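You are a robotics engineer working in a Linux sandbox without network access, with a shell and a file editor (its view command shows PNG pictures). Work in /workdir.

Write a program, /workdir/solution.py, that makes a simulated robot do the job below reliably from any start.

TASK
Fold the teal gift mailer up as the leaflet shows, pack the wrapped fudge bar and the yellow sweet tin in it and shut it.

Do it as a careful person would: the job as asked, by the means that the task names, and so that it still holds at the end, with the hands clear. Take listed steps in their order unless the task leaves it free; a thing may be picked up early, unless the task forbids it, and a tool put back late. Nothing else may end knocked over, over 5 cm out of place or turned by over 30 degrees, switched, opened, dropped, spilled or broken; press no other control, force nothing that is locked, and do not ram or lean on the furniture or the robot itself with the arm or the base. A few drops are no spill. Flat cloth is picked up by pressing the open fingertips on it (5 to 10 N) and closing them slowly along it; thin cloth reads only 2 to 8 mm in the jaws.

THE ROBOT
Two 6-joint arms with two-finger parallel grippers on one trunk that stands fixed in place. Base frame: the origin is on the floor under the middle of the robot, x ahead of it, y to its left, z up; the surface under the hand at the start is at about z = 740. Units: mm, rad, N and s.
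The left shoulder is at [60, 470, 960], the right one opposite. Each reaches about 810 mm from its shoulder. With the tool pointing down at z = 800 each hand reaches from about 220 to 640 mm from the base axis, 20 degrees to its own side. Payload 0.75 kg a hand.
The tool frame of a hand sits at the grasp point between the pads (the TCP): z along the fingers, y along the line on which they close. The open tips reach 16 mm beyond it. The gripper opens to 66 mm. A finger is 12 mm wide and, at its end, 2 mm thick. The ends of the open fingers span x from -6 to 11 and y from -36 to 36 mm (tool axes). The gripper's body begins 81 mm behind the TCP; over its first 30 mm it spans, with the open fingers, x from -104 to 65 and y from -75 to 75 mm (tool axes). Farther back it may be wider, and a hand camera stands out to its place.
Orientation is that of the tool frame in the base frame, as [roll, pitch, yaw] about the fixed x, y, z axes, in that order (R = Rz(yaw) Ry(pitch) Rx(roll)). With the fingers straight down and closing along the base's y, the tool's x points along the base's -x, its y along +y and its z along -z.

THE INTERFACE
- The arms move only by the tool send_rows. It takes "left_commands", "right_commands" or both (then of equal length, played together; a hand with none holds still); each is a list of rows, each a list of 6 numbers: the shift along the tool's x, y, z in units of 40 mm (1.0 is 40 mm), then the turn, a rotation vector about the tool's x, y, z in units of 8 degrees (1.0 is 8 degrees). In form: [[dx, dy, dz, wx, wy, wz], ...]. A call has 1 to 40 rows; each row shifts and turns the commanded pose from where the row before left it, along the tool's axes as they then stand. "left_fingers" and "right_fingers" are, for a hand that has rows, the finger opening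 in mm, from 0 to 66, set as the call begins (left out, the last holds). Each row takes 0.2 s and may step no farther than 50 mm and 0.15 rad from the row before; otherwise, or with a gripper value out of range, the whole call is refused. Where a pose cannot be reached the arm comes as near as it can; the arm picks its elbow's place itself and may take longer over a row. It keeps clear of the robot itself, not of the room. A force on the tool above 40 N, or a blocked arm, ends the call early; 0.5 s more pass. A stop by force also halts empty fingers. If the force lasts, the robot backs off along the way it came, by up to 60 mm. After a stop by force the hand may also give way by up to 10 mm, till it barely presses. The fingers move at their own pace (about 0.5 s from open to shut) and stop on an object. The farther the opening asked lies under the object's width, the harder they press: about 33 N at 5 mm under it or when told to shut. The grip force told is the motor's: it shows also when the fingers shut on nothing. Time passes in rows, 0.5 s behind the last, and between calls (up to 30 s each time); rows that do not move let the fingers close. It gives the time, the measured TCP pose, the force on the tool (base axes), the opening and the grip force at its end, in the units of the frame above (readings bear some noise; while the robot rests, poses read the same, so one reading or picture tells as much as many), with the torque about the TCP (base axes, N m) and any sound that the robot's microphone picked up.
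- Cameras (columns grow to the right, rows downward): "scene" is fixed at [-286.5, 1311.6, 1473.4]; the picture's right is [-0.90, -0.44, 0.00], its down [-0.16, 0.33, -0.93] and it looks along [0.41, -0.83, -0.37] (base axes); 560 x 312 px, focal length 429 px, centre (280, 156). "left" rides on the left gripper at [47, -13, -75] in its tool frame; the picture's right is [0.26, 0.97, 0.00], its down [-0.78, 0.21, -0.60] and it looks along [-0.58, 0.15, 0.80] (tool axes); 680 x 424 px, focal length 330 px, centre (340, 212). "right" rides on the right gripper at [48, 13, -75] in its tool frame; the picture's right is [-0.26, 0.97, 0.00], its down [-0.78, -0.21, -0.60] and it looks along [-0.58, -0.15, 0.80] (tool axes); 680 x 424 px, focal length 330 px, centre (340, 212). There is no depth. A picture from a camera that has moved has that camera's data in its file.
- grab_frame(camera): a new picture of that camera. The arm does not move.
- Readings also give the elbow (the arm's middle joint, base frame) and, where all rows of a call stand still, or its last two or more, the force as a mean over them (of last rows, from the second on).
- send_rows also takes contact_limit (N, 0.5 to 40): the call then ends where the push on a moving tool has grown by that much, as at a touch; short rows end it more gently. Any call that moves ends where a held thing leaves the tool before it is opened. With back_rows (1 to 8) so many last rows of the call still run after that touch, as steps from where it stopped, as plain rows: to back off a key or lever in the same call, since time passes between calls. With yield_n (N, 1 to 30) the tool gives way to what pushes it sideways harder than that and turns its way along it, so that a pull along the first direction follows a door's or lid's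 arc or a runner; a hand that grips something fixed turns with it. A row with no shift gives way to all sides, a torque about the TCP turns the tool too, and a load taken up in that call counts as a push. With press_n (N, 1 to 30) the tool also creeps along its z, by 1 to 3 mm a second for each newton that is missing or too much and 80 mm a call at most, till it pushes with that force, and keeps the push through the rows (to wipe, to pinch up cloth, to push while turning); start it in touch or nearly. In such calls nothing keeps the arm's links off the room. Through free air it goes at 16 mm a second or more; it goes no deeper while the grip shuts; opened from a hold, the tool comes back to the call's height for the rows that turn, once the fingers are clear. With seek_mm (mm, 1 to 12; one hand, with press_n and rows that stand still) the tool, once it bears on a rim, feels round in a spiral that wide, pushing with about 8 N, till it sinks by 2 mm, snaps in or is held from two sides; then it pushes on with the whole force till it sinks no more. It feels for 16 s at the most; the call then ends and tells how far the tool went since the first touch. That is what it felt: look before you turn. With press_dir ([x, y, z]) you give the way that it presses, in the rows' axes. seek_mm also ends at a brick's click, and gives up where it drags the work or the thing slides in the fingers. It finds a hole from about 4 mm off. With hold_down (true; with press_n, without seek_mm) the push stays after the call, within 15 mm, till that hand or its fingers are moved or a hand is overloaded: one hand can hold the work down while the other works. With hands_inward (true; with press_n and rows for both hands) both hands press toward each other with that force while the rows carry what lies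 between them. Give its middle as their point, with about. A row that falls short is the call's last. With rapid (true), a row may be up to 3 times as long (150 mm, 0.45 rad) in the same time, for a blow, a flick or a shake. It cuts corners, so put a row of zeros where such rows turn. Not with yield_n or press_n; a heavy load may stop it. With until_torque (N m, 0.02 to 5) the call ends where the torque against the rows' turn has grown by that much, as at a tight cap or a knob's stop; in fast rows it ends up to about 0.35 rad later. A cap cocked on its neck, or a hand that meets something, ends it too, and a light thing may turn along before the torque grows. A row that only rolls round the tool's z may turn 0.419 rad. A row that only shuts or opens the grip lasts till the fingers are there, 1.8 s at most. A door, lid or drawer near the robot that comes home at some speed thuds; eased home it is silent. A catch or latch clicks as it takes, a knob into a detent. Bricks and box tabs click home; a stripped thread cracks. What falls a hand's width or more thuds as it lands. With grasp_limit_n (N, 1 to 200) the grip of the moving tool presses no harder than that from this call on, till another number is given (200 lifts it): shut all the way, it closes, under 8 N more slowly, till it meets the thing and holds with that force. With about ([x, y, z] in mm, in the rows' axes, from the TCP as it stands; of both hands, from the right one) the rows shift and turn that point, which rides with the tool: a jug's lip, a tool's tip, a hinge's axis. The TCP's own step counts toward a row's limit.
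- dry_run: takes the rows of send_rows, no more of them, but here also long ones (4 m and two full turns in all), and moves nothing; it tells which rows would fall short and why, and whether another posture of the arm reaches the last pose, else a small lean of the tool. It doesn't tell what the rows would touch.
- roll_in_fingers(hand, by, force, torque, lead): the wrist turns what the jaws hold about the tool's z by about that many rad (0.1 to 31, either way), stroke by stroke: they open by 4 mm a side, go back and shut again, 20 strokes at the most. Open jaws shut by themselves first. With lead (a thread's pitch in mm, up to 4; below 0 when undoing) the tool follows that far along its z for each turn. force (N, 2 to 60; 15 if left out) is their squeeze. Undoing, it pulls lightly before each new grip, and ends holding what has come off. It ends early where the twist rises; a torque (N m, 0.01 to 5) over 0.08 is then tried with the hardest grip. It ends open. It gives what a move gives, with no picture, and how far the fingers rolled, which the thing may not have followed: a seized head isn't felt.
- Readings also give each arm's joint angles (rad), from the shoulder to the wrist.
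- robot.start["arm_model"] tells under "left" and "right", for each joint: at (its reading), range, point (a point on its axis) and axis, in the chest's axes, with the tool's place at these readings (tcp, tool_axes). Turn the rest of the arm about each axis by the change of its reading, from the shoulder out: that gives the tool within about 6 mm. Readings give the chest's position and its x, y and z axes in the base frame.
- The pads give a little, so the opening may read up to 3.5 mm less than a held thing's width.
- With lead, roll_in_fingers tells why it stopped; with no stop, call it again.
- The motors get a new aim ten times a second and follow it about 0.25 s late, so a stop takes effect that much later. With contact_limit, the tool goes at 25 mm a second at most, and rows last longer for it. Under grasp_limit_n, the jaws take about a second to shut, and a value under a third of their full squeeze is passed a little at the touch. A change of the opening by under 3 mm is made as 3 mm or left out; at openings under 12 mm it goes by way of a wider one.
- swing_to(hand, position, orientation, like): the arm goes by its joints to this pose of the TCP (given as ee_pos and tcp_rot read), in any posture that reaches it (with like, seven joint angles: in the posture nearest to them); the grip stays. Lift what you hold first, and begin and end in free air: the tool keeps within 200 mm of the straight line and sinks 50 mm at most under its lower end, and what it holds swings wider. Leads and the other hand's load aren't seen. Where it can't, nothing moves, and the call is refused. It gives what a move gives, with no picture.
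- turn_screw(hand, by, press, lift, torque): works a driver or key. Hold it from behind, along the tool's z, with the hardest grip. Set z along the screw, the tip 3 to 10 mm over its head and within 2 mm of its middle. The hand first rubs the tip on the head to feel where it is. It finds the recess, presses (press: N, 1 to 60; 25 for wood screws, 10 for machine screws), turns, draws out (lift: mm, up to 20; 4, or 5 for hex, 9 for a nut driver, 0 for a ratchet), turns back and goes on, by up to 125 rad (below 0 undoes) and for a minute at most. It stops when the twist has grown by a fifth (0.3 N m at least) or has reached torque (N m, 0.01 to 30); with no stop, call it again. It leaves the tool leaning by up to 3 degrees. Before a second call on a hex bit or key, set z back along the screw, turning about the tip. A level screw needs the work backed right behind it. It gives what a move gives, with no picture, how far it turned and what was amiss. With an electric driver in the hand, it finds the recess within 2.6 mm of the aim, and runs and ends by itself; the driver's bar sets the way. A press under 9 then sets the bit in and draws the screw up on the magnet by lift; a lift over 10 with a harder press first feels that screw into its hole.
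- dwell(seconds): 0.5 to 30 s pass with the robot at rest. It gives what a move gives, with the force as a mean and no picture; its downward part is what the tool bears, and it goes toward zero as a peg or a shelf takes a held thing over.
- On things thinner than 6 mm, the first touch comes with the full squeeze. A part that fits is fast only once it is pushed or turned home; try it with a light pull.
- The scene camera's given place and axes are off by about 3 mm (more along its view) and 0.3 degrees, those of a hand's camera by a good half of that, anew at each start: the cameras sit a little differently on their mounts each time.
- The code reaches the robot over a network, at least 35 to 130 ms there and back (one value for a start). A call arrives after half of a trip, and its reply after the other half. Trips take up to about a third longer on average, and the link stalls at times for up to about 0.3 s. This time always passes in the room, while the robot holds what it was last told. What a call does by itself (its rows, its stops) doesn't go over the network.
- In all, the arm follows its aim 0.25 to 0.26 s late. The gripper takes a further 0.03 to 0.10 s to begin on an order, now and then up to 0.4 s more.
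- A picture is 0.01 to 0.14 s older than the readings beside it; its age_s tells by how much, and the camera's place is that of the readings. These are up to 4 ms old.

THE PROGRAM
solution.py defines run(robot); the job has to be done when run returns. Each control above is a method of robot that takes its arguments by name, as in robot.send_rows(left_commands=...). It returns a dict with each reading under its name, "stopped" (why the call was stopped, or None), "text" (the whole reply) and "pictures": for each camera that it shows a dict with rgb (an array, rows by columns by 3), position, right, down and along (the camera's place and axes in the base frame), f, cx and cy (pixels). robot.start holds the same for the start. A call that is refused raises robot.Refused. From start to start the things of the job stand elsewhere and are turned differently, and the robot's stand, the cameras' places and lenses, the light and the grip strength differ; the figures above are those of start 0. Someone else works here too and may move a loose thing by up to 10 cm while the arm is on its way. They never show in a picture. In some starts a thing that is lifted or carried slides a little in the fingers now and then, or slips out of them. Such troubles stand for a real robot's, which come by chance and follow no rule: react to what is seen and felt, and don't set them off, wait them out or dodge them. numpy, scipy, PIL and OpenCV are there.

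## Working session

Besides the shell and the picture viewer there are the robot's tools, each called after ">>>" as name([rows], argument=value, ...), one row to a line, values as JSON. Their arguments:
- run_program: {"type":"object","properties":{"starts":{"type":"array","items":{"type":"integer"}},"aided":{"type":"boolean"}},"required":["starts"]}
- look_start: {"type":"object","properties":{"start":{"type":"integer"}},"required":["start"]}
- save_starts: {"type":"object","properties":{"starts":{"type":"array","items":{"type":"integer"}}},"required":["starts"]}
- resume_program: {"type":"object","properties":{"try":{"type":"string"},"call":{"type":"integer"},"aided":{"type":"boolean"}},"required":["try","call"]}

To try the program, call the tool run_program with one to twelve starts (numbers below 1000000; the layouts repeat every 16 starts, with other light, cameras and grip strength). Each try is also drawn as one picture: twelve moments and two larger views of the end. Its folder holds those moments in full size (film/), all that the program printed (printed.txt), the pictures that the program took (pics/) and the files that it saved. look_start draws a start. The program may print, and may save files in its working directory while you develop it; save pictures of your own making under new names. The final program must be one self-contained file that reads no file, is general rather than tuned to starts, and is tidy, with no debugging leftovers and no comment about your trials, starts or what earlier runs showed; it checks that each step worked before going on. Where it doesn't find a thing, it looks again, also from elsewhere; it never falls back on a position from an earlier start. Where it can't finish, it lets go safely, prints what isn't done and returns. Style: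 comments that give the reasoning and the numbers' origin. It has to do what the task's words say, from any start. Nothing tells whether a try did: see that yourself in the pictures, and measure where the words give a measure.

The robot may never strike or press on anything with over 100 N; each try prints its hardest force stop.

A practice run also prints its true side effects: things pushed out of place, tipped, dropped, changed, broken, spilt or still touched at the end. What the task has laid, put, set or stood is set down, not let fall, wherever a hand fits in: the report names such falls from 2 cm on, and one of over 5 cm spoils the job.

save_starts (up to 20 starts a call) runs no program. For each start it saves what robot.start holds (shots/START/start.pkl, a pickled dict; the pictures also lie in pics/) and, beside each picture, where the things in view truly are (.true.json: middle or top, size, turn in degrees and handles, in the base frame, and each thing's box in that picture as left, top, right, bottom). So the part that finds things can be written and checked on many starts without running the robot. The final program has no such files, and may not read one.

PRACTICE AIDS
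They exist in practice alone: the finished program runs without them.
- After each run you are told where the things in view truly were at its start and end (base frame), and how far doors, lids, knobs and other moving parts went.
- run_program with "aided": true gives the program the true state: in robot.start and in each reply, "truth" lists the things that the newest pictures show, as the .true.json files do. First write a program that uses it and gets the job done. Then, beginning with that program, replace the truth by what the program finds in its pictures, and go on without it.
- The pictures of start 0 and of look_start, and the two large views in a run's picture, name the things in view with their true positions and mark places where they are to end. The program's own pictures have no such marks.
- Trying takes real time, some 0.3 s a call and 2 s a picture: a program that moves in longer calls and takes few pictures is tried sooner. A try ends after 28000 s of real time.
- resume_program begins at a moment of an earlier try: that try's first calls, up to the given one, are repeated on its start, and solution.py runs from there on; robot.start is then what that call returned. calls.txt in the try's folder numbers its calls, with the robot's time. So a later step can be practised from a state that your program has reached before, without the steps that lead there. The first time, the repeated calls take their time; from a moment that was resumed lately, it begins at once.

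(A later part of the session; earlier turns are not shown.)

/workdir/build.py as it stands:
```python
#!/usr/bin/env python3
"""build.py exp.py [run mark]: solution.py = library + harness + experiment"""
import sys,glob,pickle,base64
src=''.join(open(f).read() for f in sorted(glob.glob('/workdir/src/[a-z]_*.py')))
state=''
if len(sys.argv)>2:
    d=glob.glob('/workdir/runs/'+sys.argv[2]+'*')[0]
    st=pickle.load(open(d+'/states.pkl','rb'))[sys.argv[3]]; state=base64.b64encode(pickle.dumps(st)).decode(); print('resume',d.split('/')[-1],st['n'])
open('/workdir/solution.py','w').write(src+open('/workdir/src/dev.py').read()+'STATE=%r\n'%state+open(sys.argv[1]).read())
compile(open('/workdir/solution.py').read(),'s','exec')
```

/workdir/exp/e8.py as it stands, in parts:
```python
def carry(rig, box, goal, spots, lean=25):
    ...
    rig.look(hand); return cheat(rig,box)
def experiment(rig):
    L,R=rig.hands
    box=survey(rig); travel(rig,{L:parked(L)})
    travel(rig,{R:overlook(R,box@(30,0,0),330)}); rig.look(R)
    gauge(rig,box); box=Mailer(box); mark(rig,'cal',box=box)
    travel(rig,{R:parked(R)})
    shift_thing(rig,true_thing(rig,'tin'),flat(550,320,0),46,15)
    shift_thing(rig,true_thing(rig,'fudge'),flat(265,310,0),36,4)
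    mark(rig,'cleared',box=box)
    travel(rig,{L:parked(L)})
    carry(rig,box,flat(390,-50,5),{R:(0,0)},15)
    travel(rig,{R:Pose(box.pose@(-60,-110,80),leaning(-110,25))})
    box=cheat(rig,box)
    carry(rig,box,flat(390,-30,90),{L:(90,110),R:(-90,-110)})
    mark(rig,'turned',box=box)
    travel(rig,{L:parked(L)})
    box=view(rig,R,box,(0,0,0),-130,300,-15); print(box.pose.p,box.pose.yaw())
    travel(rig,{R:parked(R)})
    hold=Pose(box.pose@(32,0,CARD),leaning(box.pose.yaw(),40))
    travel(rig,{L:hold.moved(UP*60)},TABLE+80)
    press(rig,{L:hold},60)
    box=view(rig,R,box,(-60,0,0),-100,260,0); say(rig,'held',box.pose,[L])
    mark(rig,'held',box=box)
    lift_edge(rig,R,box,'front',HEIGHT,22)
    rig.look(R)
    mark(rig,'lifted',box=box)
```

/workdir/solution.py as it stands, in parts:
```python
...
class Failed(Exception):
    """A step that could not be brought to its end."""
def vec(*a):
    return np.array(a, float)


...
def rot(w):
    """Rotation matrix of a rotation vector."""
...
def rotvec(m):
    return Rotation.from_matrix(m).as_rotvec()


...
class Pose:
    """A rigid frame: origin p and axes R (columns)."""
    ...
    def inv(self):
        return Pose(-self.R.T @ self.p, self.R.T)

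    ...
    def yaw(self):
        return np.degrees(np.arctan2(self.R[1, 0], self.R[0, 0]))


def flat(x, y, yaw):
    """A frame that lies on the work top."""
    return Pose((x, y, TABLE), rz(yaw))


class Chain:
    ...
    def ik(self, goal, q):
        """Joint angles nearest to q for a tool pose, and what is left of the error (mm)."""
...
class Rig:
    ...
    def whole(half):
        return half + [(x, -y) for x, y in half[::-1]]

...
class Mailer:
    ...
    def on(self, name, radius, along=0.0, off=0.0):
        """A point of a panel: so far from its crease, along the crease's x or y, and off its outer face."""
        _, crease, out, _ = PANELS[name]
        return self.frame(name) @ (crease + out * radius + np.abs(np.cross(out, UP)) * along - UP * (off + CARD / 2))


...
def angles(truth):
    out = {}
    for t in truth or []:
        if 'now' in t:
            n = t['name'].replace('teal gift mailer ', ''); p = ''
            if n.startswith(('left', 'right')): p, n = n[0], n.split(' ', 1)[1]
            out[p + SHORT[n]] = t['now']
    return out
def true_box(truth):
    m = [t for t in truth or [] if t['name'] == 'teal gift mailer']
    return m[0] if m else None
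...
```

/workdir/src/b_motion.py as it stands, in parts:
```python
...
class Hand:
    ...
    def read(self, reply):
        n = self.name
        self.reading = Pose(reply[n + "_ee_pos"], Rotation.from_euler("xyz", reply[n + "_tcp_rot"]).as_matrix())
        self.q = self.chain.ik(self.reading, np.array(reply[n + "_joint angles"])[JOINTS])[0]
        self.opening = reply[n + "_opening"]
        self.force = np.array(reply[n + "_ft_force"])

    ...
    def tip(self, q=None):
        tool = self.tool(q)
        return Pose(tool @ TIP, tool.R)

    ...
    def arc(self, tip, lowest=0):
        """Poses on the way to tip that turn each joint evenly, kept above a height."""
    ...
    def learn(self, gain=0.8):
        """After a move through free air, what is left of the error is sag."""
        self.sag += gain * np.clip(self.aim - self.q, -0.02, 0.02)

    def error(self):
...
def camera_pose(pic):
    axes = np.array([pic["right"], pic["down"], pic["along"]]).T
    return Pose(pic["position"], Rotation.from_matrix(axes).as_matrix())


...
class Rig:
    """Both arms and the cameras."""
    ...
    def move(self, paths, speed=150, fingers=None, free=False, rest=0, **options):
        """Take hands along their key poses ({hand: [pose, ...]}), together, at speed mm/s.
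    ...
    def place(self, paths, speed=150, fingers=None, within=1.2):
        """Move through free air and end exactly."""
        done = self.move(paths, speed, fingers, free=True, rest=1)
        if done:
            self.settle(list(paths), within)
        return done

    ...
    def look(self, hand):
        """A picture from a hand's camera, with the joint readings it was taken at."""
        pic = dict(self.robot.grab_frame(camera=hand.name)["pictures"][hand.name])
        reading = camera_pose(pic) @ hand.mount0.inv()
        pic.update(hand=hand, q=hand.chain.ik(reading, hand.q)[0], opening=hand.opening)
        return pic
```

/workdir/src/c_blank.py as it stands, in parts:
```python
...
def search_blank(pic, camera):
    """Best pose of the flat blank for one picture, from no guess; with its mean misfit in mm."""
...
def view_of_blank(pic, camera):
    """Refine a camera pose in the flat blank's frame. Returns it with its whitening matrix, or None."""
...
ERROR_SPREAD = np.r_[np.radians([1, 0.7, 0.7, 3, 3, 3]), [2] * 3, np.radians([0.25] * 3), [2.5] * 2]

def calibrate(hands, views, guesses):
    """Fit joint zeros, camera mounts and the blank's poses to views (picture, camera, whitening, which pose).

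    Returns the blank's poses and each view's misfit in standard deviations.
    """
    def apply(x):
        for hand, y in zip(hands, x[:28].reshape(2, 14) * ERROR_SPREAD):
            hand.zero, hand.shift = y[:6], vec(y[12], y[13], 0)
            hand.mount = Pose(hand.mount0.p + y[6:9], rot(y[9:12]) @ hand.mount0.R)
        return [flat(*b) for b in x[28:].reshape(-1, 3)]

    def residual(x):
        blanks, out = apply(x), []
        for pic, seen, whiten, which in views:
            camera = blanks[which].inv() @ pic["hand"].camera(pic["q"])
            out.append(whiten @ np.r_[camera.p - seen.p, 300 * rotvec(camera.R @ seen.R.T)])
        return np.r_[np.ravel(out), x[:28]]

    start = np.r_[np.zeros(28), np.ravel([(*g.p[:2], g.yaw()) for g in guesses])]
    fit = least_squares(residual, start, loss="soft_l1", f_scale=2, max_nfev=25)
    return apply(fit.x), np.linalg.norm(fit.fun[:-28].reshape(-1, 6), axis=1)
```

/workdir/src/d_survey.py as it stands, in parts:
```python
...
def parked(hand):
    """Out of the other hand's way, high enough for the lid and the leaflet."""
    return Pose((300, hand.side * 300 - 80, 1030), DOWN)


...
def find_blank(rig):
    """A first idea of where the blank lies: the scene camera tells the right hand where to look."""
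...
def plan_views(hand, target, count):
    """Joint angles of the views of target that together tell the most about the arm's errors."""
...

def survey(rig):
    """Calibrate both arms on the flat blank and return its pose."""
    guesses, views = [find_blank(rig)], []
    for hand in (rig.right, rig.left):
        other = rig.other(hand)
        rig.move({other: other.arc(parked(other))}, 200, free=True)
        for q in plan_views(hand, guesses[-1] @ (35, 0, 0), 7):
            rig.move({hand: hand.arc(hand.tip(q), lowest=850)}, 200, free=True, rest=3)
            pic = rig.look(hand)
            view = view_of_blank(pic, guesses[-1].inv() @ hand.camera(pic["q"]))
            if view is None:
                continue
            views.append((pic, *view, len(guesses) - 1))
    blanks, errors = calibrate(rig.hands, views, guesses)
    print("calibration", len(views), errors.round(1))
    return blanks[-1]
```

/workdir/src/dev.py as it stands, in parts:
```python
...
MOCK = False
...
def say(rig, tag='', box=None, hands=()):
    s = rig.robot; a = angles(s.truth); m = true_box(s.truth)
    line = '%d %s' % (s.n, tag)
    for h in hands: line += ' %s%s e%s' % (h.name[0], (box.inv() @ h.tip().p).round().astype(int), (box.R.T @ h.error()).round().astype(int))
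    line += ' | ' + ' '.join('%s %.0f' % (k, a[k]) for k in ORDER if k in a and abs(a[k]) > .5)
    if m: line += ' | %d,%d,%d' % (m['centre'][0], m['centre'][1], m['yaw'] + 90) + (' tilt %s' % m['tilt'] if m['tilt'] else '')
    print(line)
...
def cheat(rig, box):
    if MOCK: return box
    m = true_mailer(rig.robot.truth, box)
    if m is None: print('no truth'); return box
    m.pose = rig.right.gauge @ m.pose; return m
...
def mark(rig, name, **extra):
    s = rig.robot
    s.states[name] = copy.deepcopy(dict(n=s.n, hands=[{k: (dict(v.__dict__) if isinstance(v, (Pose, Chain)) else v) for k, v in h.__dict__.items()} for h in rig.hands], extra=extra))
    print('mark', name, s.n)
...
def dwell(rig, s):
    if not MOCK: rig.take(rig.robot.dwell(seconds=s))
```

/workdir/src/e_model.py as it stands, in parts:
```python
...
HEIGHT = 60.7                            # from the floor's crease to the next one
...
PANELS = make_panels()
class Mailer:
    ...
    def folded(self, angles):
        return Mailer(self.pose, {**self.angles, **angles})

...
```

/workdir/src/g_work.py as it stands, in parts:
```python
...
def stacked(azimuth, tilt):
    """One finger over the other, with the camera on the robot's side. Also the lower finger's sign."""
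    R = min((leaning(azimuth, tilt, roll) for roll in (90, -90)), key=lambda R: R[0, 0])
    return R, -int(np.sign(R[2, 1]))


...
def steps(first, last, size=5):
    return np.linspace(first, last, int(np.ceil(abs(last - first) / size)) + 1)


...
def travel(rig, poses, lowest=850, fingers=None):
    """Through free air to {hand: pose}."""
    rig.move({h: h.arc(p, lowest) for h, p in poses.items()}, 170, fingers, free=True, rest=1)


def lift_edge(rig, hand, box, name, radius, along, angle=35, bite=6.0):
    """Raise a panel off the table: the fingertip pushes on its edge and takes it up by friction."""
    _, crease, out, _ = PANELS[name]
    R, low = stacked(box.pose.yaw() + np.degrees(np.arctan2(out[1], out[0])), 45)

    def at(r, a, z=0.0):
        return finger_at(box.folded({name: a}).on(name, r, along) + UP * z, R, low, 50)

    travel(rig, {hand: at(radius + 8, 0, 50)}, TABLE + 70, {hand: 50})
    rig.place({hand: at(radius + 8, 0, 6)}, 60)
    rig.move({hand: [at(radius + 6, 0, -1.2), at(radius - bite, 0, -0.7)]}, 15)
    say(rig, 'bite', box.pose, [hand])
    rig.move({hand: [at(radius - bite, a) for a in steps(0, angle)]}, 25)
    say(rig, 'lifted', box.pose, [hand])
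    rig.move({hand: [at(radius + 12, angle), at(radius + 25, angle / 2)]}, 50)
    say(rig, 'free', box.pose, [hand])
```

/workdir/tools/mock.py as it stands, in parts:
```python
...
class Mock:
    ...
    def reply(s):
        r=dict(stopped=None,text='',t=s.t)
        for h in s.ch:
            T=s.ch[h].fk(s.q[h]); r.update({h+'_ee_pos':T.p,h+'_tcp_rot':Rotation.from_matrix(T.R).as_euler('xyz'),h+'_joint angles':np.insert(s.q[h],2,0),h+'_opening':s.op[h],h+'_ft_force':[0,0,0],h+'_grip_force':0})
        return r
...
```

View /workdir/v/a.png

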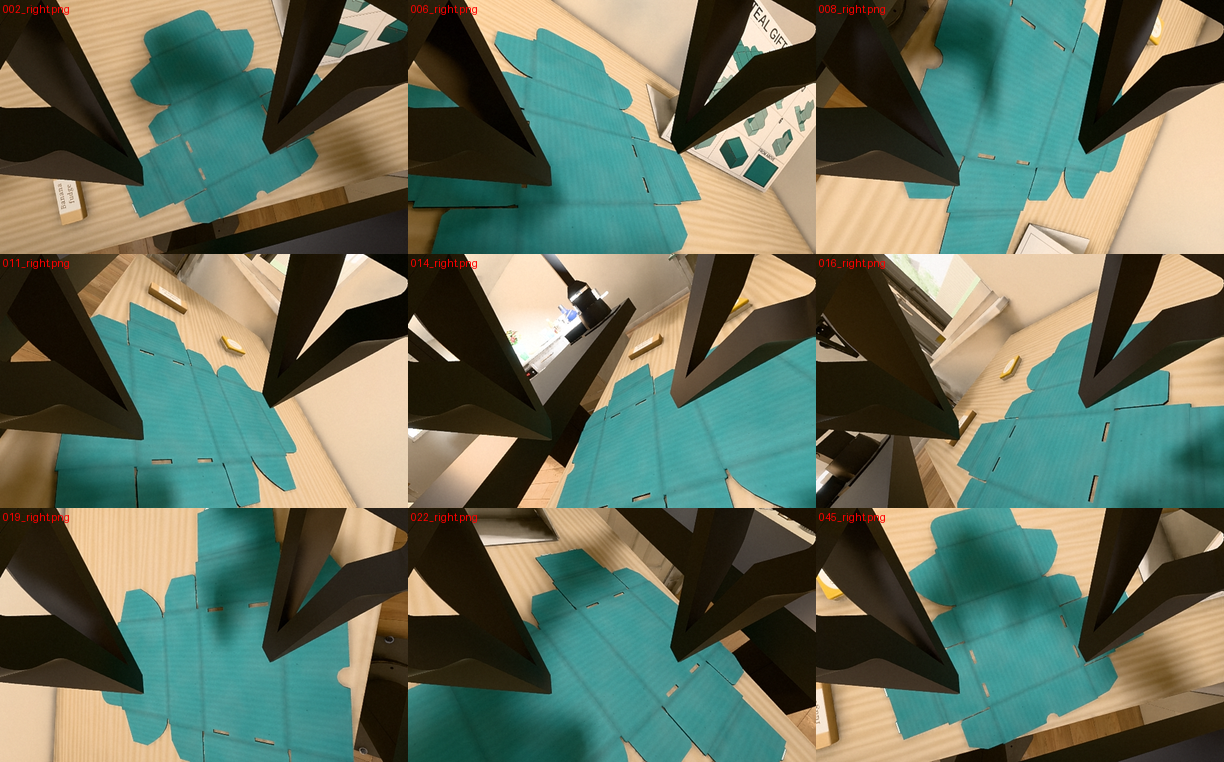

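```bash
cd /workdir && python3 - <<'E'
s=open('src/c_blank.py').read()
a=s.index('def calibrate(')
s=s[:a]+'''def fit_arms(hands, views, breaks):
    """Fit joint zeros, camera mounts and the blank's poses to views (picture, camera, whitening).

    The blank lies anew from each view in breaks on. Returns its last pose and the misfit of the whole.
    """
    def apply(x):
        for hand, y in zip(hands, x[:28].reshape(2, 14) * ERROR_SPREAD):
            hand.zero, hand.shift = y[:6], vec(y[12], y[13], 0)
            hand.mount = Pose(hand.mount0.p + y[6:9], rot(y[9:12]) @ hand.mount0.R)
        return [flat(*b) for b in x[28:].reshape(-1, 3)]

    def residual(x):
        blanks, out = apply(x), []
        for i, (pic, seen, whiten) in enumerate(views):
            camera = blanks[np.searchsorted(breaks, i, "right")].inv() @ pic["hand"].camera(pic["q"])
            out.append(whiten @ np.r_[camera.p - seen.p, 300 * rotvec(camera.R @ seen.R.T)])
        return np.r_[np.ravel(out), x[:28]]

    guesses = [camera_pose(views[i][0]) @ views[i][1].inv() for i in [0] + breaks]
    start = np.r_[np.zeros(28), np.ravel([(*g.p[:2], g.yaw()) for g in guesses])]
    fit = least_squares(residual, start, loss="soft_l1", f_scale=2, max_nfev=12)
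    return apply(fit.x)[-1], 2 * fit.cost


def calibrate(hands, views):
    """Calibrate the arms, allowing for the blank having been moved between two views."""
    breaks, cost = [], fit_arms(hands, views, [])[1]
    while cost > 9 * len(views) and len(breaks) < 2:       # six numbers a view, each off by about 1
        tries = [sorted(breaks + [i]) for i in range(1, len(views)) if i not in breaks]
        costs = [fit_arms(hands, views, t)[1] for t in tries]
        if min(costs) > cost - 30:
            break
        breaks, cost = tries[int(np.argmin(costs))], min(costs)
    blank, cost = fit_arms(hands, views, breaks)
    print("calibration", len(views), breaks, round(cost))
    return blank, cost / len(views)
'''
open('src/c_blank.py','w').write(s)
s=open('src/d_survey.py').read()
a=s.index('def survey(')
s=s[:a]+'''def survey(rig):
    """Calibrate both arms on the flat blank and return its pose."""
    for _ in range(3):
        blank, views = find_blank(rig), []
        for hand in (rig.right, rig.left):
            other = rig.other(hand)
            rig.move({other: other.arc(parked(other))}, 200, free=True)
            for q in plan_views(hand, blank @ (35, 0, 0), 7):
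                rig.move({hand: hand.arc(hand.tip(q), lowest=850)}, 200, free=True, rest=3)
                pic = rig.look(hand)
                camera = hand.camera(pic["q"])
                view = view_of_blank(pic, blank.inv() @ camera)
                if view is None:                         # it may have been moved
                    found = search_blank(pic, camera)[0]
                    view = found and view_of_blank(pic, found.inv() @ camera)
                    blank = found if view else blank
                if view:
                    views.append((pic, *view))
        if all(sum(v[0]["hand"] is h for v in views) >= 5 for h in rig.hands):
            blank, misfit_per_view = calibrate(rig.hands, views)
            if misfit_per_view < 20:
                return blank
    raise Failed("the arms could not be calibrated on the blank")
'''
open('src/d_survey.py','w').write(s)
s=open('src/b_motion.py').read()
s=s.replace("""        self.sag += gain * np.clip(self.aim - self.q, -0.02, 0.02)
""","""        if np.abs(self.aim - self.q).max() < 0.15:
            self.sag += gain * np.clip(self.aim - self.q, -0.02, 0.02)
""")
open('src/b_motion.py','w').write(s)
E
./build.py exp/e8.py; cat > tools/c5.py <<'E'
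import sys,pickle,time; sys.path.insert(0,'/workdir')
from solution import *
run=sys.argv[1]; n=int(run.split('start')[1])%16
log,pics=pickle.load(open(f'runs/{run}/log.pkl','rb'))
st=pickle.load(open(f'shots/{n}/start.pkl','rb')); rig=Rig(type('R',(),dict(start=st)))
views=[]
for k,cam,pic,truth in pics[1:15]:
    h=getattr(rig,cam); r=[l for l in log if l[0]==k-1][0]; r=r[2] if r[1]=='send_rows' else [l for l in log if l[0]==k-2][0][2]; h.read(r)
    pic=dict(pic); pic.update(hand=h,q=h.chain.ik(camera_pose(pic)@h.mount0.inv(),h.q)[0],opening=h.opening)
    t=true_box(truth); v=view_of_blank(pic,flat(*t['centre'][:2],t['yaw']+90).inv()@h.camera(pic['q']))
    if v: views.append((pic,*v))
t=time.time(); b,c=calibrate(rig.hands,views); print(b.p,b.yaw(),c,time.time()-t)
for h in rig.hands: print(np.degrees(h.zero),h.shift)
E
python3 tools/c5.py 015_start13; python3 tools/c5.py 008_start8
```

```text
calibration 14 [2, 3] 348
[ 327.7 -163.8  740. ] 10.602704815195638 24.8764558610663 14.785781860351562
[ 0.8  0.4 -0.4 -3.3  0.2  0.3] [ 1.  -9.5  0. ]
[-1.1 -0.8  0.5  2.5 -2.  -1.3] [-2.9 -6.1  0. ]
calibration 14 [7] 107
[ 331.8 -107.1  740. ] 6.0828147755138255 7.669954479514411 10.448649406433105
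[-1.1 -0.5  0.7  3.1 -0.5 -0.1] [ 3.6 -5.1  0. ]
[-0.7 -0.2 -0.1  1.3  1.8 -2.6] [3.8 5.2 0. ]
```

```bash
cd /workdir && sed -i 's/fit = least_squares(residual, start, loss="soft_l1", f_scale=2, max_nfev=12)/fit = least_squares(residual, start, method="lm", ftol=1e-3)/' src/c_blank.py && ./build.py exp/e8.py && cat >> tools/c5.py <<'E'
print([round(fit_arms(rig.hands,views,[i])[1]) for i in range(1,len(views))],fit_arms(rig.hands,views,[])[1])
E
python3 tools/c5.py 015_start13; python3 tools/c5.py 008_start8
```

```text
calibration 14 [4] 74
[ 328.8 -151.9  740. ] 10.99346673147401 5.319016971738507 4.754465103149414
[ 0.5  0.5 -0.6 -3.4  0.2  0.3] [-0.4 -0.2  0. ]
[-0.4 -0.  -0.2  2.6 -2.  -1.2] [0.4 0.2 0. ]
[682, 557, 306, 74, 283, 565, 738, 738, 735, 737, 739, 738, 739] 740.4071740785223
calibration 14 [] 104
[ 323.7 -102.2  740. ] 5.434982684545617 7.421109202243188 0.7928991317749023
[-0.6 -0.4  0.6  3.  -0.5 -0.3] [0.  2.6 0. ]
[-0.5 -0.1 -0.1  1.3  1.8 -2.6] [-0.  -2.6  0. ]
[97, 98, 101, 101, 101, 97, 101, 98, 101, 101, 101, 93, 102] 103.89552883140463
```

```bash
cd /workdir && python3 - <<'E'
s=open('exp/e8.py').read()
a=s.index("    carry(rig,box,flat(390,-30,90)"); b=s.index("    travel(rig,{R:parked(R)})\n    hold")
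s=s[:a]+'''    for i in range(3):
        carry(rig,box,flat(390,-30,90),{L:(90,110),R:(-90,-110)})
        travel(rig,{L:parked(L)})
        box=view(rig,R,box,(0,0,0),-130,300,-15); print(box.pose.p,box.pose.yaw())
        if abs(box.pose.yaw()-90)<8: break
    mark(rig,'turned',box=box)
'''+s[b:]
open('exp/e8.py','w').write(s)
E
./build.py exp/e8.py && python3 tools/mock.py 13
```

```text
mark cal 3
0.0 0
0.0 0
mark cleared 18
22 pressed; 23 carried; 28 pressed; 29 carried; [390. -30. 740.] 90.0
mark turned 33
39 held; mark held 39
42 bite; 43 lifted; 44 free; mark lifted 45

mock time 87 s, 45 calls
```

>>> run_program(starts=[13], aided=true)

```text
start 13: the program ran to its end; ended at 197 s after 97 calls; force stops 0; side effects: giftbox is still touched; picture: runs/016_start13/film.png
truly, at the start (base frame, mm): teal gift mailer middle [327.0, -157.0, 741.0], turned -77.0 degrees; wrapped fudge bar middle [303.0, 149.0, 749.0], turned 3.0 degrees; teal gift mailer inside top [331.0, -156.0, 743.0], turned -77.0 degrees; yellow sweet tin middle [497.0, 104.0, 749.0], turned 19.0 degrees; teal gift mailer left inner wall middle [285.0, 24.0, 741.0], turned to 0.0 degrees (shut 90.0, open 0.0); teal gift mailer left wall top middle [293.0, -8.0, 741.0], turned to 0.0 degrees (shut 90.0, open 0.0); teal gift mailer left back ear middle [383.0, -33.0, 741.0], turned to 0.0 degrees (shut 90.0, open 0.0); teal gift mailer left outer wall middle [300.0, -41.0, 741.0], turned to -0.0 degrees (shut 90.0, open 0.0); teal gift mailer right outer wall middle [354.0, -273.0, 741.0], turned to -0.0 degrees (shut 90.0, open 0.0); teal gift mailer right wall top middle [361.0, -306.0, 741.0], turned to 0.0 degrees (shut 90.0, open 0.0); teal gift mailer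 right back ear middle [432.0, -244.0, 741.0], turned to 0.0 degrees (shut 90.0, open 0.0); teal gift mailer right inner wall middle [369.0, -338.0, 741.0], turned to 0.0 degrees (shut 90.0, open 0.0); teal gift mailer left lid wing middle [467.0, -23.0, 741.0], turned to 0.0 degrees (shut 90.0, open 0.0); teal gift mailer right front ear middle [271.0, -281.0, 741.0], turned to -0.0 degrees (shut 90.0, open 0.0); teal gift mailer back wall middle [409.0, -138.0, 741.0], turned to -0.0 degrees (shut 90.0, open 0.0); teal gift mailer left front ear middle [222.0, -70.0, 741.0], turned to -0.0 degrees (shut 90.0, open 0.0)
truly, at the end (base frame, mm): teal gift mailer middle [397.0, -41.0, 741.0], turned -2.0 degrees; wrapped fudge bar middle [261.0, 305.0, 749.0], turned -1.0 degrees; teal gift mailer inside top [397.0, -37.0, 743.0], turned -2.0 degrees; yellow sweet tin middle [546.0, 313.0, 749.0], turned 0.0 degrees; teal gift mailer back wall middle [400.0, 43.0, 742.0], turned to 0.0 degrees (shut 90.0, open 0.0); teal gift mailer front wall middle [394.0, -125.0, 742.0], turned to -0.0 degrees (shut 90.0, open 0.0); teal gift mailer left front ear middle [286.0, -120.0, 742.0], turned to 0.2 degrees (shut 90.0, open 0.0); teal gift mailer right back ear middle [508.0, 38.0, 742.0], turned to 0.2 degrees (shut 90.0, open 0.0); teal gift mailer left back ear middle [291.0, 45.0, 742.0], turned to 0.1 degrees (shut 90.0, open 0.0); teal gift mailer right outer wall middle [516.0, -45.0, 742.0], turned to 0.0 degrees (shut 90.0, open 0.0); teal gift mailer left outer wall middle [278.0, -37.0, 742.0], turned to 0.0 degrees (shut 90.0, open 0.0); teal gift mailer lid middle [403.0, 125.0, 742.0], turned to 0.0 degrees (shut 90.0, open 0.0); teal gift mailer right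 front ear middle [502.0, -127.0, 742.0], turned to 0.0 degrees (shut 90.0, open 0.0); teal gift mailer right wall top middle [550.0, -46.0, 742.0], turned to 0.0 degrees (shut 90.0, open 0.0); teal gift mailer left wall top middle [244.0, -36.0, 742.0], turned to 0.4 degrees (shut 90.0, open 0.0); teal gift mailer right lid wing middle [502.0, 122.0, 742.0], turned to 0.1 degrees (shut 90.0, open 0.0)
truly, parts that move: teal gift mailer left inner wall turns from 90 (shut) to 0 (open) degrees: 0 at the start, 0 to 0 on the way, 0 at the end; teal gift mailer left wall top turns from 90 (shut) to 0 (open) degrees: 0 at the start, 0 to 0.4 on the way, 0.4 at the end; teal gift mailer left back ear turns from 90 (shut) to 0 (open) degrees: 0 at the start, -0.1 to 0.1 on the way, 0.1 at the end; teal gift mailer left outer wall turns from 90 (shut) to 0 (open) degrees: -0 at the start, -0.1 to -0 on the way, 0 at the end; teal gift mailer right outer wall turns from 90 (shut) to 0 (open) degrees: -0 at the start, -0 to -0 on the way, 0 at the end; teal gift mailer right wall top turns from 90 (shut) to 0 (open) degrees: 0 at the start, 0 to 0 on the way, 0 at the end; teal gift mailer right back ear turns from 90 (shut) to 0 (open) degrees: 0 at the start, 0 to 0.2 on the way, 0.2 at the end; teal gift mailer right inner wall turns from 90 (shut) to 0 (open) degrees: 0 at the start, 0 to 0 on the way, 0 at the end
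calibration 14 [] 52
mark cal 35
45.3 15.8
35.6 8.1
mark cleared 55
62 pressed r[1 1 5] e[1 1 7] |  | 328,-156,13
63 carried r[ 4 -1  5] e[ 4 -1  7] |  | 386,-61,10
70 pressed l[ 96 110   4] e[6 0 7] r[ -88 -108    5] e[2 2 8] |  | 388,-60,9
71 carried l[91 96  5] e[  1 -14   7] r[ -92 -116    6] e[-2 -6  8] |  | 408,-17,73
[409.9 -11.3 740. ] 73.28264666182736
80 pressed l[ 92 106   5] e[ 2 -4  7] r[ -88 -113    6] e[ 2 -3  8] |  | 407,-17,73
81 carried l[91 96  5] e[  1 -14   7] r[ -94 -118    6] e[-4 -8  8] |  | 396,-37,87
[397.7 -31.7 740. ] 87.85040514756999
mark turned 85
91 held l[32 -1  6] e[-4 -4  9] |  | 396,-40,88
mark held 91
94 bite r[-98  18  19] e[-7 -4  2] |  | 397,-41,88
95 lifted r[-81  23  49] e[0 1 0] |  | 397,-41,88
96 free r[-117   22   45] e[1 0 2] |  | 397,-41,88
mark lifted 97
```

```bash
cd /workdir && python3 - <<'E'
s=open('src/g_work.py').read()
a=s.index("    rig.place({hand: at(radius + 8, 0, 6)}, 60)")
s=s[:a]+'''    rig.place({hand: at(radius + 6, 0, 6)}, 60)
    rig.move({hand: [at(radius + 5, 0, -0.5), at(radius - 4, 0, -0.2)]}, 15)
    for r in (7, 10, bite):
        say(rig, 'bite', box.pose, [hand])
        rig.move({hand: at(radius - r, 0, -0.2)}, 10)
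    say(rig, 'bite', box.pose, [hand])
    rig.move({hand: at(radius - bite, 0, 6)}, 6)
    say(rig, 'up', box.pose, [hand])
    rig.move({hand: [at(radius - np.interp(a, (7, 20), (bite, 5)), a) for a in steps(8, angle)]}, 25)
    say(rig, 'lifted', box.pose, [hand])
    rig.move({hand: [at(radius + 12, angle), at(radius + 25, angle / 2)]}, 50)
    say(rig, 'free', box.pose, [hand])


def fold_over(rig, hand, box, name, radius, along, first, last, tilt=45, speed=80):
    """Push a panel round its crease with the shut fingers' tip."""
    _, crease, out, _ = PANELS[name]
    R, _ = stacked(box.pose.yaw() + np.degrees(np.arctan2(out[1], out[0])), tilt)
    rig.move({hand: [Pose(box.folded({name: a}).on(name, radius, along, 1), R) for a in steps(first, last)]}, speed)
'''
s=s.replace("angle=35, bite=6.0","angle=40, bite=12.0")
open('src/g_work.py','w').write(s)
E
python3 - <<'E'
s=open('/workdir/exp/e8.py').read()
open('/workdir/exp/lib.py','w').write(s[:s.index('def experiment')])
s=open('/workdir/build.py').read()
s=s.replace("'STATE=%r\\n'%state+","'STATE=%r\\n'%state+open('/workdir/exp/lib.py').read()+")
open('/workdir/build.py','w').write(s)
E
cat > exp/e9.py <<'E'
def experiment(rig,box):
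    L,R=rig.hands
    lift_edge(rig,R,box,'front',HEIGHT,22)
    Rh,_=stacked(box.pose.yaw()+180,45)
    P=lambda x,y,z: Pose(box.pose@(x,y,z),Rh)
    rig.place({R:P(-130,20,5)},60,fingers={R:0})
    rig.move({R:P(-105,20,5)},40); say(rig,'under',box.pose,[R])
    fold_over(rig,R,box,'front',45,20,10,90); say(rig,'90',box.pose,[R])
    fold_over(rig,R,box,'front',45,20,90,130); say(rig,'130',box.pose,[R])
    fold_over(rig,R,box,'front',45,20,130,140,speed=30); say(rig,'140',box.pose,[R])
    fold_over(rig,R,box,'front',45,20,140,148,speed=30); say(rig,'148',box.pose,[R])
    mark(rig,'over',box=box)
    dwell(rig,20)
    fold_over(rig,R,box,'front',45,20,148,50); say(rig,'back',box.pose,[R])
    box=view(rig,R,box,(-30,0,30),-100,260,0)
    mark(rig,'front',box=box)
E
./build.py exp/e9.py 016 held && python3 tools/mock.py 13
```

```text
resume 016_start13 91
94 bite; 95 bite; 96 bite; 97 bite; 98 up; 99 lifted; 100 free; 102 under; 103 90; 104 130; 105 140; 106 148; mark over 106
107 back; mark front 109

mock time 27 s, 109 calls
```

>>> resume_program(try="016_start13", call=91, aided=true)

```text
start 13: the program ran to its end; ended at 236 s after 20 calls; force stops 0; side effects: giftbox is still touched; picture: runs/017_start13/film.png
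truly, at the start (base frame, mm): teal gift mailer middle [327.0, -157.0, 741.0], turned -77.0 degrees; wrapped fudge bar middle [303.0, 149.0, 749.0], turned 3.0 degrees; teal gift mailer inside top [331.0, -156.0, 743.0], turned -77.0 degrees; yellow sweet tin middle [497.0, 104.0, 749.0], turned 19.0 degrees; teal gift mailer left inner wall middle [285.0, 24.0, 741.0], turned to 0.0 degrees (shut 90.0, open 0.0); teal gift mailer left wall top middle [293.0, -8.0, 741.0], turned to 0.0 degrees (shut 90.0, open 0.0); teal gift mailer left back ear middle [383.0, -33.0, 741.0], turned to 0.0 degrees (shut 90.0, open 0.0); teal gift mailer left outer wall middle [300.0, -41.0, 741.0], turned to -0.0 degrees (shut 90.0, open 0.0); teal gift mailer right outer wall middle [354.0, -273.0, 741.0], turned to -0.0 degrees (shut 90.0, open 0.0); teal gift mailer right wall top middle [361.0, -306.0, 741.0], turned to 0.0 degrees (shut 90.0, open 0.0); teal gift mailer right back ear middle [432.0, -244.0, 741.0], turned to 0.0 degrees (shut 90.0, open 0.0); teal gift mailer right inner wall middle [369.0, -338.0, 741.0], turned to 0.0 degrees (shut 90.0, open 0.0); teal gift mailer left lid wing middle [467.0, -23.0, 741.0], turned to 0.0 degrees (shut 90.0, open 0.0); teal gift mailer right front ear middle [271.0, -281.0, 741.0], turned to -0.0 degrees (shut 90.0, open 0.0); teal gift mailer back wall middle [409.0, -138.0, 741.0], turned to -0.0 degrees (shut 90.0, open 0.0); teal gift mailer left front ear middle [222.0, -70.0, 741.0], turned to -0.0 degrees (shut 90.0, open 0.0)
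truly, at the end (base frame, mm): teal gift mailer middle [399.0, -39.0, 741.0], turned -2.0 degrees; wrapped fudge bar middle [261.0, 305.0, 749.0], turned -1.0 degrees; teal gift mailer inside top [400.0, -35.0, 743.0], turned -2.0 degrees; yellow sweet tin middle [546.0, 313.0, 749.0], turned 0.0 degrees; teal gift mailer back wall middle [402.0, 45.0, 741.0], turned to 0.0 degrees (shut 90.0, open 0.0); teal gift mailer left back ear middle [294.0, 47.0, 742.0], turned to 0.3 degrees (shut 90.0, open 0.0); teal gift mailer front wall middle [397.0, -123.0, 742.0], turned to -0.0 degrees (shut 90.0, open 0.0); teal gift mailer right outer wall middle [518.0, -43.0, 742.0], turned to 0.0 degrees (shut 90.0, open 0.0); teal gift mailer left outer wall middle [280.0, -36.0, 742.0], turned to 0.2 degrees (shut 90.0, open 0.0); teal gift mailer lid middle [405.0, 127.0, 742.0], turned to -0.0 degrees (shut 90.0, open 0.0); teal gift mailer right wall top middle [552.0, -44.0, 742.0], turned to 0.0 degrees (shut 90.0, open 0.0); teal gift mailer left wall top middle [247.0, -34.0, 742.0], turned to 0.3 degrees (shut 90.0, open 0.0); teal gift mailer right front ear middle [505.0, -125.0, 742.0], turned to 0.0 degrees (shut 90.0, open 0.0); teal gift mailer right lid wing middle [504.0, 124.0, 742.0], turned to 0.1 degrees (shut 90.0, open 0.0); teal gift mailer left front ear middle [288.0, -118.0, 742.0], turned to 0.2 degrees (shut 90.0, open 0.0); teal gift mailer left lid wing middle [305.0, 131.0, 742.0], turned to 0.2 degrees (shut 90.0, open 0.0)
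truly, parts that move: teal gift mailer left inner wall turns from 90 (shut) to 0 (open) degrees: 0 at the start, 0 to 0 on the way, 0 at the end; teal gift mailer left wall top turns from 90 (shut) to 0 (open) degrees: 0 at the start, 0 to 0.4 on the way, 0.3 at the end; teal gift mailer left back ear turns from 90 (shut) to 0 (open) degrees: 0 at the start, -0.1 to 0.3 on the way, 0.3 at the end; teal gift mailer left outer wall turns from 90 (shut) to 0 (open) degrees: -0 at the start, -0.1 to 0.3 on the way, 0.2 at the end; teal gift mailer right outer wall turns from 90 (shut) to 0 (open) degrees: -0 at the start, -0 to -0 on the way, 0 at the end; teal gift mailer right wall top turns from 90 (shut) to 0 (open) degrees: 0 at the start, 0 to 0 on the way, 0 at the end; teal gift mailer right back ear turns from 90 (shut) to 0 (open) degrees: 0 at the start, 0 to 0.2 on the way, 0.1 at the end; teal gift mailer right inner wall turns from 90 (shut) to 0 (open) degrees: 0 at the start, 0 to 0 on the way, 0 at the end
94 bite r[-99  19  19] e[-6 -4  2] |  | 397,-41,88
95 bite r[-96  14  20] e[-7 -8  2] |  | 397,-40,88
96 bite r[-95  13  20] e[-8 -9  2] |  | 398,-39,88
97 bite r[-94  12  20] e[-10 -10   2] |  | 399,-38,88
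98 up r[-94  14  20] e[-9 -8 -4] |  | 399,-38,88
99 lifted r[-80  22  52] e[-1  0 -1] | FW 1 | 399,-38,88
100 free r[-116   22   48] e[1 0 1] | FW 1 | 399,-38,88
103 under r[-106   20    4] e[-1  0 -1] |  | 399,-39,88
104 90 r[-57  20  45] e[-1  0 -1] |  | 399,-39,88
105 130 r[-27  19  36] e[ 0 -1 -1] |  | 399,-39,88
106 140 r[-22  18  31] e[-2 -2 -1] |  | 399,-39,88
107 148 r[-18  18  26] e[-1 -2 -1] |  | 399,-39,88
mark over 107
109 back r[-84  19  35] e[ 0 -1  1] |  | 399,-39,88
mark front 111
```

```bash
cd /workdir && cat > tools/lg.py <<'E'
import sys,pickle,glob; sys.path.insert(0,'/workdir')
from solution import *
d=glob.glob('/workdir/runs/'+sys.argv[1]+'*')[0]; h=sys.argv[2]; a,b=int(sys.argv[3]),int(sys.argv[4])
log,pics=pickle.load(open(d+'/log.pkl','rb'))
for n,name,r in log:
    if a<=n<=b and name!='grab_frame':
        print(n,np.array(r[h+'_ee_pos']),'F',np.array(r[h+'_ft_force']),'op',r[h+'_opening'],r[h+'_grip_force'],{k:v for k,v in angles(r.get('truth')).items() if abs(v)>.35})
E
python3 tools/lg.py 017 right 92 100; python3 tools/lg.py 010 right 52 60; python3 tools/lg.py 016 right 92 96
```

```text
92 [ 367.1 -148.6  818.8] F [2.1 0.4 2.8] op 49.7 0.1 {'lT': 0.4}
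93 [ 365.8 -145.5  774.5] F [-3.6 -4.2  4.9] op 49.7 0.1 {'lT': 0.4}
94 [ 370.  -142.1  770.6] F [ -9.6 -13.4  12.4] op 49.5 0.0 {'lT': 0.4}
95 [ 374.  -139.8  771. ] F [ -7.5 -11.5   9.1] op 49.7 0.2 {'lT': 0.4}
96 [ 375.6 -138.5  770.8] F [ -7.2 -12.1  10. ] op 49.7 0.1 {'lT': 0.4}
97 [ 376.6 -137.8  770.8] F [ -7.3 -12.2  10.5] op 49.7 0.0 {'lT': 0.4}
98 [ 374.3 -137.6  770.8] F [ 6.3 -2.  -7.9] op 50.1 2.0 {'lT': 0.4}
99 [ 366.9 -124.6  802.4] F [-0.3 -1.3 -5.6] op 49.7 0.2 {'FW': 0.6, 'lT': 0.4}
100 [ 366.2 -159.9  799. ] F [1.  1.2 4.1] op 49.7 0.1 {'FW': 0.6, 'lT': 0.4}
52 [ 374.2 -272.3  774.2] F [-6.  -1.2  3.3] op 60.0 0.1 {}
53 [ 374.4 -272.3  774.3] F [-5.8  0.6  2.7] op 60.0 0.1 {}
54 [ 375.3 -271.4  768.8] F [-7.  -4.2  9.8] op 59.7 0.1 {}
55 [ 386.3 -267.1  769.3] F [ -3.9 -15.7  15.8] op 60.0 0.0 {}
56 [ 384.2 -265.2  779.1] F [ 4.7 -5.6 -5.6] op 60.8 2.6 {'rI': 3.5, 'rT': 3.4}
57 [ 384.7 -261.9  792. ] F [ 0.5 -8.5 -3.8] op 60.8 2.0 {'rI': 10.1, 'rT': 9.8}
58 [ 386.2 -254.7  802.9] F [ -2.3 -10.   -0.9] op 60.8 1.7 {'rI': 16.9, 'rT': 14.2}
59 [ 388.1 -243.2  812.1] F [ -0.9 -12.    3.8] op 60.4 1.2 {'rI': 31.7, 'rT': 11.6}
60 [ 391.7 -241.2  800.2] F [ -2.7 -15.3   9.8] op 60.8 1.8 {'rI': 27.5, 'rT': 2.1}
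92 [ 367.1 -148.6  818.8] F [1.  0.6 3.6] op 49.7 0.1 {'lT': 0.4}
93 [ 366.9 -148.6  774.3] F [-4.8 -1.8  5. ] op 49.7 0.0 {'lT': 0.4}
94 [ 370.7 -141.3  770.6] F [-10.7 -14.4  15.4] op 49.2 0.0 {'lT': 0.4}
95 [ 365.8 -125.9  799.2] F [-0.4 -0.7 -5.5] op 49.7 0.0 {'lT': 0.4}
96 [ 366.1 -160.6  795.9] F [2.2 0.9 3.7] op 49.7 0.0 {'lT': 0.4}
```

```bash
cd /workdir && python3 tools/lg.py 011 right 68 83 | cut -c1-130; python3 tools/lg.py 013 right 88 100 | cut -c1-110;  python3 tools/lg.py 017 right 101 109| cut -c1-110
```

```text
68 [ 383.1 -259.2  771.2] F [ 1.6  0.3 -4.5] op 60.0 0.0 {'rI': 13.8, 'rT': 0.9}
69 [ 381.4 -238.   771.8] F [-5.6 -2.1  2.7] op 60.0 0.1 {'rI': 13.8, 'rT': 0.9}
70 [ 382.5 -227.3  793.5] F [ 0.4 -0.9 -4.4] op 60.0 0.5 {'rI': 19.6, 'rT': 4.5, 'rO': 7.2}
71 [ 383.4 -234.4  774.3] F [-3.3 -0.6  3.1] op 60.0 0.5 {'rI': 15.0, 'rT': 1.6, 'rO': 1.4}
72 [ 384.2 -215.1  815.6] F [-0.7 -0.9 -6.1] op 60.0 0.0 {'rI': 24.3, 'rT': 7.9, 'rO': 16.6}
73 [ 384.  -232.3  774.6] F [-0.3 -0.4  3.2] op 60.0 0.0 {'rI': 14.5, 'rT': 1.3, 'rO': 3.1}
74 [ 383.9 -195.2  834.5] F [-1.5 -2.2 -4.1] op 60.0 0.9 {'rI': 24.0, 'rT': 7.7, 'rO': 33.7}
75 [ 383.1 -227.9  786.4] F [2.9 0.6 3.2] op 60.0 0.0 {'rI': 14.5, 'rT': 1.3, 'rO': 12.6}
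76 [ 383.4 -170.4  848.2] F [-1.5 -3.  -5.3] op 60.0 0.5 {'rI': 22.1, 'rT': 6.7, 'rO': 53.1}
77 [ 385.9 -216.7  812.8] F [2.2 1.4 3. ] op 60.0 0.1 {'rI': 14.5, 'rT': 1.4, 'rO': 22.6}
78 [ 380.  -147.5  852. ] F [-5.6 -5.7  2.5] op 60.0 0.4 {'rI': 18.4, 'rT': 4.5, 'rO': 70.9}
79 [ 384.6 -200.5  831.7] F [2.7 1.1 2.3] op 60.0 0.2 {'rI': 15.1, 'rT': 1.7, 'rO': 35.6}
80 [ 381.  -125.3  850.3] F [-5.2 -6.6  1.5] op 60.0 0.6 {'rI': 15.7, 'rT': 2.9, 'rO': 88.0}
81 [ 383.7 -177.3  845.5] F [ 6.6  3.2 -3. ] op 60.0 0.2 {'rI': 15.6, 'rT': 2.1, 'rO': 52.2}
82 [ 379.2 -104.5  843.7] F [-5.4 -5.5  3.4] op 60.0 0.1 {'rI': 15.5, 'rT': 2.2, 'rO': 105.0}
83 [ 382.5 -154.9  852.2] F [ 7.7  4.6 -3.5] op 60.0 0.4 {'rI': 15.5, 'rT': 2.1, 'rO': 67.6}
88 [ 391.3 -250.4  765.4] F [-5.1 -1.6  4.3] op 0.0 23.0 {'rI': 12.6, 'rO': 37.8}
89 [ 387.9 -156.   792. ] F [-4.  -3.9  0.3] op 0.0 22.7 {'rO': 87.2, 'rI': 12.7}
90 [ 392.9 -253.   764.7] F [-0.4  0.5  2.5] op 0.0 22.4 {'rI': 12.7, 'rO': 49.6}
91 [ 385.  -143.2  792. ] F [-5.7 -4.4  2.7] op 0.0 23.1 {'rO': 103.3, 'rI': 12.7}
92 [ 395.  -252.2  766.1] F [2.4 1.5 2.9] op 0.0 22.7 {'rI': 12.7, 'rO': 51.5}
93 [ 385.2 -143.4  794. ] F [-6.4 -5.1  3.6] op 0.0 22.5 {'rO': 102.9, 'rI': 12.7}
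94 [ 386.9 -141.6  794. ] F [-1.7 -2.5  2.2] op 0.0 22.4 {'rO': 105.1, 'rI': 12.7}
95 [ 389.8 -252.4  764.6] F [-0.2  0.   2.5] op 0.0 22.0 {'rI': 12.7, 'rO': 59.9}
96 [ 385.2 -131.5  787.8] F [-6.9 -5.6  3.5] op 0.0 23.1 {'rO': 119.0, 'rI': 12.7}
97 [ 394.1 -255.1  766.4] F [1.6 2.2 2.9] op 0.0 22.9 {'rI': 12.7, 'rO': 62.3}
98 [ 385.9 -119.8  779.5] F [-5.1 -5.7  5.1] op 0.0 22.7 {'rO': 137.1, 'rI': 12.7}
99 [ 394.2 -253.5  765.9] F [0.8 1.3 3.3] op 0.0 22.7 {'rO': 67.5, 'rI': 12.7}
100 [ 391.  -112.5  775.9] F [ -7.3 -12.9  16.4] op 0.0 23.1 {'rO': 142.0, 'rI': 12.7}
101 [ 366.9 -172.2  757.5] F [-5.7 -1.5  4.2] op 0.0 25.9 {'FW': 0.6, 'lT': 0.4}
102 [ 368.  -172.6  756.9] F [-4.7 -2.9  4.2] op 0.0 26.4 {'FW': 0.6, 'lT': 0.4}
103 [ 368.3 -149.2  756.1] F [-4.5 -4.6  4.7] op 0.0 25.8 {'lT': 0.4}
104 [ 370.2 -101.6  795.3] F [-5.2 -4.9  2.6] op 0.0 25.4 {'lT': 0.4}
105 [371.6 -71.8 786. ] F [-3.5 -4.4  3.1] op 0.0 26.0 {'lT': 0.4}
106 [372.9 -67.2 780.9] F [-4.5 -3.9  3.6] op 0.0 25.8 {'lT': 0.4}
107 [372.9 -62.8 776.1] F [-4.6 -4.4  4.8] op 0.0 25.9 {'lT': 0.4}
108 [373.1 -60.8 775.3] F [-0.2 -0.5  1.2] op 0.0 25.7 {}
109 [ 369.9 -128.   785.8] F [1.  1.5 3. ] op 0.0 25.8 {}
```

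```bash
cd /workdir && python3 - <<'E'
s=open('src/g_work.py').read()
a=s.index("    rig.place({hand: at(radius + 6, 0, 6)}, 60)"); b=s.index("    rig.move({hand: [at(radius + 12, angle)")
s=s[:a]+'''    rig.place({hand: at(radius + 6, 0, 6)}, 60)
    rig.move({hand: [at(radius + 5, 0, -0.5), at(radius - bite, 0, -0.2)]}, 15)
    say(rig, 'bite', box.pose, [hand])
    for a in range(5, angle + 1, 5):
        rig.move({hand: [at(radius - bite, b) for b in (a - 2.5, a)]}, 15)
        say(rig, 'a%d' % a, box.pose, [hand]); print(rig.reply[hand.name + '_grip_force'], end=' ')
'''+s[b:]
s=s.replace("bite=12.0","bite=11.0")
open('src/g_work.py','w').write(s)
s=open('exp/e9.py').read()
s=s.replace("    Rh,_=stacked","    if not MOCK and angles(rig.robot.truth)['FW']<5: return\n    box=cheat(rig,box)\n    Rh,_=stacked")
open('exp/e9.py','w').write(s)
E
./build.py exp/e9.py 016 held && python3 tools/mock.py 13
```

```text
resume 016_start13 91
94 bite; 95 a5; 0 96 a10; 0 97 a15; 0 98 a20; 0 99 a25; 0 100 a30; 0 101 a35; 0 102 a40; 0 103 free; 105 under; 106 90; 107 130; 108 140; 109 148; mark over 109
110 back; mark front 112

mock time 29 s, 112 calls
```

>>> resume_program(try="016_start13", call=91, aided=true)

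```text
start 13: the program ran to its end; ended at 203 s after 12 calls; force stops 0; side effects: giftbox is still touched; picture: runs/018_start13/film.png
truly, at the start (base frame, mm): teal gift mailer middle [327.0, -157.0, 741.0], turned -77.0 degrees; wrapped fudge bar middle [303.0, 149.0, 749.0], turned 3.0 degrees; teal gift mailer inside top [331.0, -156.0, 743.0], turned -77.0 degrees; yellow sweet tin middle [497.0, 104.0, 749.0], turned 19.0 degrees; teal gift mailer left inner wall middle [285.0, 24.0, 741.0], turned to 0.0 degrees (shut 90.0, open 0.0); teal gift mailer left wall top middle [293.0, -8.0, 741.0], turned to 0.0 degrees (shut 90.0, open 0.0); teal gift mailer left back ear middle [383.0, -33.0, 741.0], turned to 0.0 degrees (shut 90.0, open 0.0); teal gift mailer left outer wall middle [300.0, -41.0, 741.0], turned to -0.0 degrees (shut 90.0, open 0.0); teal gift mailer right outer wall middle [354.0, -273.0, 741.0], turned to -0.0 degrees (shut 90.0, open 0.0); teal gift mailer right wall top middle [361.0, -306.0, 741.0], turned to 0.0 degrees (shut 90.0, open 0.0); teal gift mailer right back ear middle [432.0, -244.0, 741.0], turned to 0.0 degrees (shut 90.0, open 0.0); teal gift mailer right inner wall middle [369.0, -338.0, 741.0], turned to 0.0 degrees (shut 90.0, open 0.0); teal gift mailer left lid wing middle [467.0, -23.0, 741.0], turned to 0.0 degrees (shut 90.0, open 0.0); teal gift mailer right front ear middle [271.0, -281.0, 741.0], turned to -0.0 degrees (shut 90.0, open 0.0); teal gift mailer back wall middle [409.0, -138.0, 741.0], turned to -0.0 degrees (shut 90.0, open 0.0); teal gift mailer left front ear middle [222.0, -70.0, 741.0], turned to -0.0 degrees (shut 90.0, open 0.0)
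truly, at the end (base frame, mm): teal gift mailer middle [399.0, -39.0, 741.0], turned -2.0 degrees; wrapped fudge bar middle [261.0, 305.0, 749.0], turned -1.0 degrees; teal gift mailer inside top [399.0, -35.0, 743.0], turned -2.0 degrees; yellow sweet tin middle [546.0, 313.0, 749.0], turned 0.0 degrees; teal gift mailer back wall middle [401.0, 45.0, 742.0], turned to 0.0 degrees (shut 90.0, open 0.0); teal gift mailer front wall middle [396.0, -122.0, 742.0], turned to 0.3 degrees (shut 90.0, open 0.0); teal gift mailer left front ear middle [288.0, -118.0, 742.0], turned to 0.2 degrees (shut 90.0, open 0.0); teal gift mailer left back ear middle [293.0, 47.0, 742.0], turned to 0.2 degrees (shut 90.0, open 0.0); teal gift mailer right outer wall middle [518.0, -43.0, 742.0], turned to 0.0 degrees (shut 90.0, open 0.0); teal gift mailer left outer wall middle [280.0, -35.0, 742.0], turned to 0.4 degrees (shut 90.0, open 0.0); teal gift mailer lid middle [404.0, 128.0, 742.0], turned to -0.0 degrees (shut 90.0, open 0.0); teal gift mailer right front ear middle [504.0, -125.0, 742.0], turned to 0.1 degrees (shut 90.0, open 0.0); teal gift mailer right wall top middle [551.0, -44.0, 742.0], turned to 0.0 degrees (shut 90.0, open 0.0); teal gift mailer left wall top middle [246.0, -34.0, 742.0], turned to 0.3 degrees (shut 90.0, open 0.0); teal gift mailer right lid wing middle [503.0, 125.0, 742.0], turned to 0.1 degrees (shut 90.0, open 0.0); teal gift mailer left lid wing middle [305.0, 131.0, 742.0], turned to 0.1 degrees (shut 90.0, open 0.0)
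truly, parts that move: teal gift mailer left inner wall turns from 90 (shut) to 0 (open) degrees: 0 at the start, 0 to 0 on the way, 0 at the end; teal gift mailer left wall top turns from 90 (shut) to 0 (open) degrees: 0 at the start, 0 to 0.4 on the way, 0.3 at the end; teal gift mailer left back ear turns from 90 (shut) to 0 (open) degrees: 0 at the start, 0 to 0.2 on the way, 0.2 at the end; teal gift mailer left outer wall turns from 90 (shut) to 0 (open) degrees: -0 at the start, -0 to 0.4 on the way, 0.4 at the end; teal gift mailer right outer wall turns from 90 (shut) to 0 (open) degrees: -0 at the start, -0 to -0 on the way, 0 at the end; teal gift mailer right wall top turns from 90 (shut) to 0 (open) degrees: 0 at the start, 0 to 0 on the way, 0 at the end; teal gift mailer right back ear turns from 90 (shut) to 0 (open) degrees: 0 at the start, 0 to 0 on the way, 0 at the end; teal gift mailer right inner wall turns from 90 (shut) to 0 (open) degrees: 0 at the start, 0 to 0 on the way, 0 at the end
94 bite r[-95  12  20] e[ -9 -10   2] |  | 398,-39,88
95 a5 r[-94  13  20] e[-9 -9 -2] |  | 398,-38,88
1.7 96 a10 r[-94  15  22] e[-9 -7 -5] | FW 1 | 398,-38,88
2.0 97 a15 r[-94  15  25] e[-9 -7 -5] | FW 4 | 398,-38,88
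2.1 98 a20 r[-83  25  32] e[ 0  3 -3] |  | 399,-38,88
0.1 99 a25 r[-81  22  37] e[ 0  0 -2] |  | 399,-39,88
0.1 100 a30 r[-79  23  41] e[ 0  1 -2] |  | 399,-39,88
0.1 101 a35 r[-77  21  46] e[ 0 -1 -1] |  | 399,-39,88
0.1 102 a40 r[-76  23  49] e[-1  1 -1] |  | 399,-39,88
0.1 103 free r[-115   22   48] e[2 0 1] |  | 399,-39,88
```

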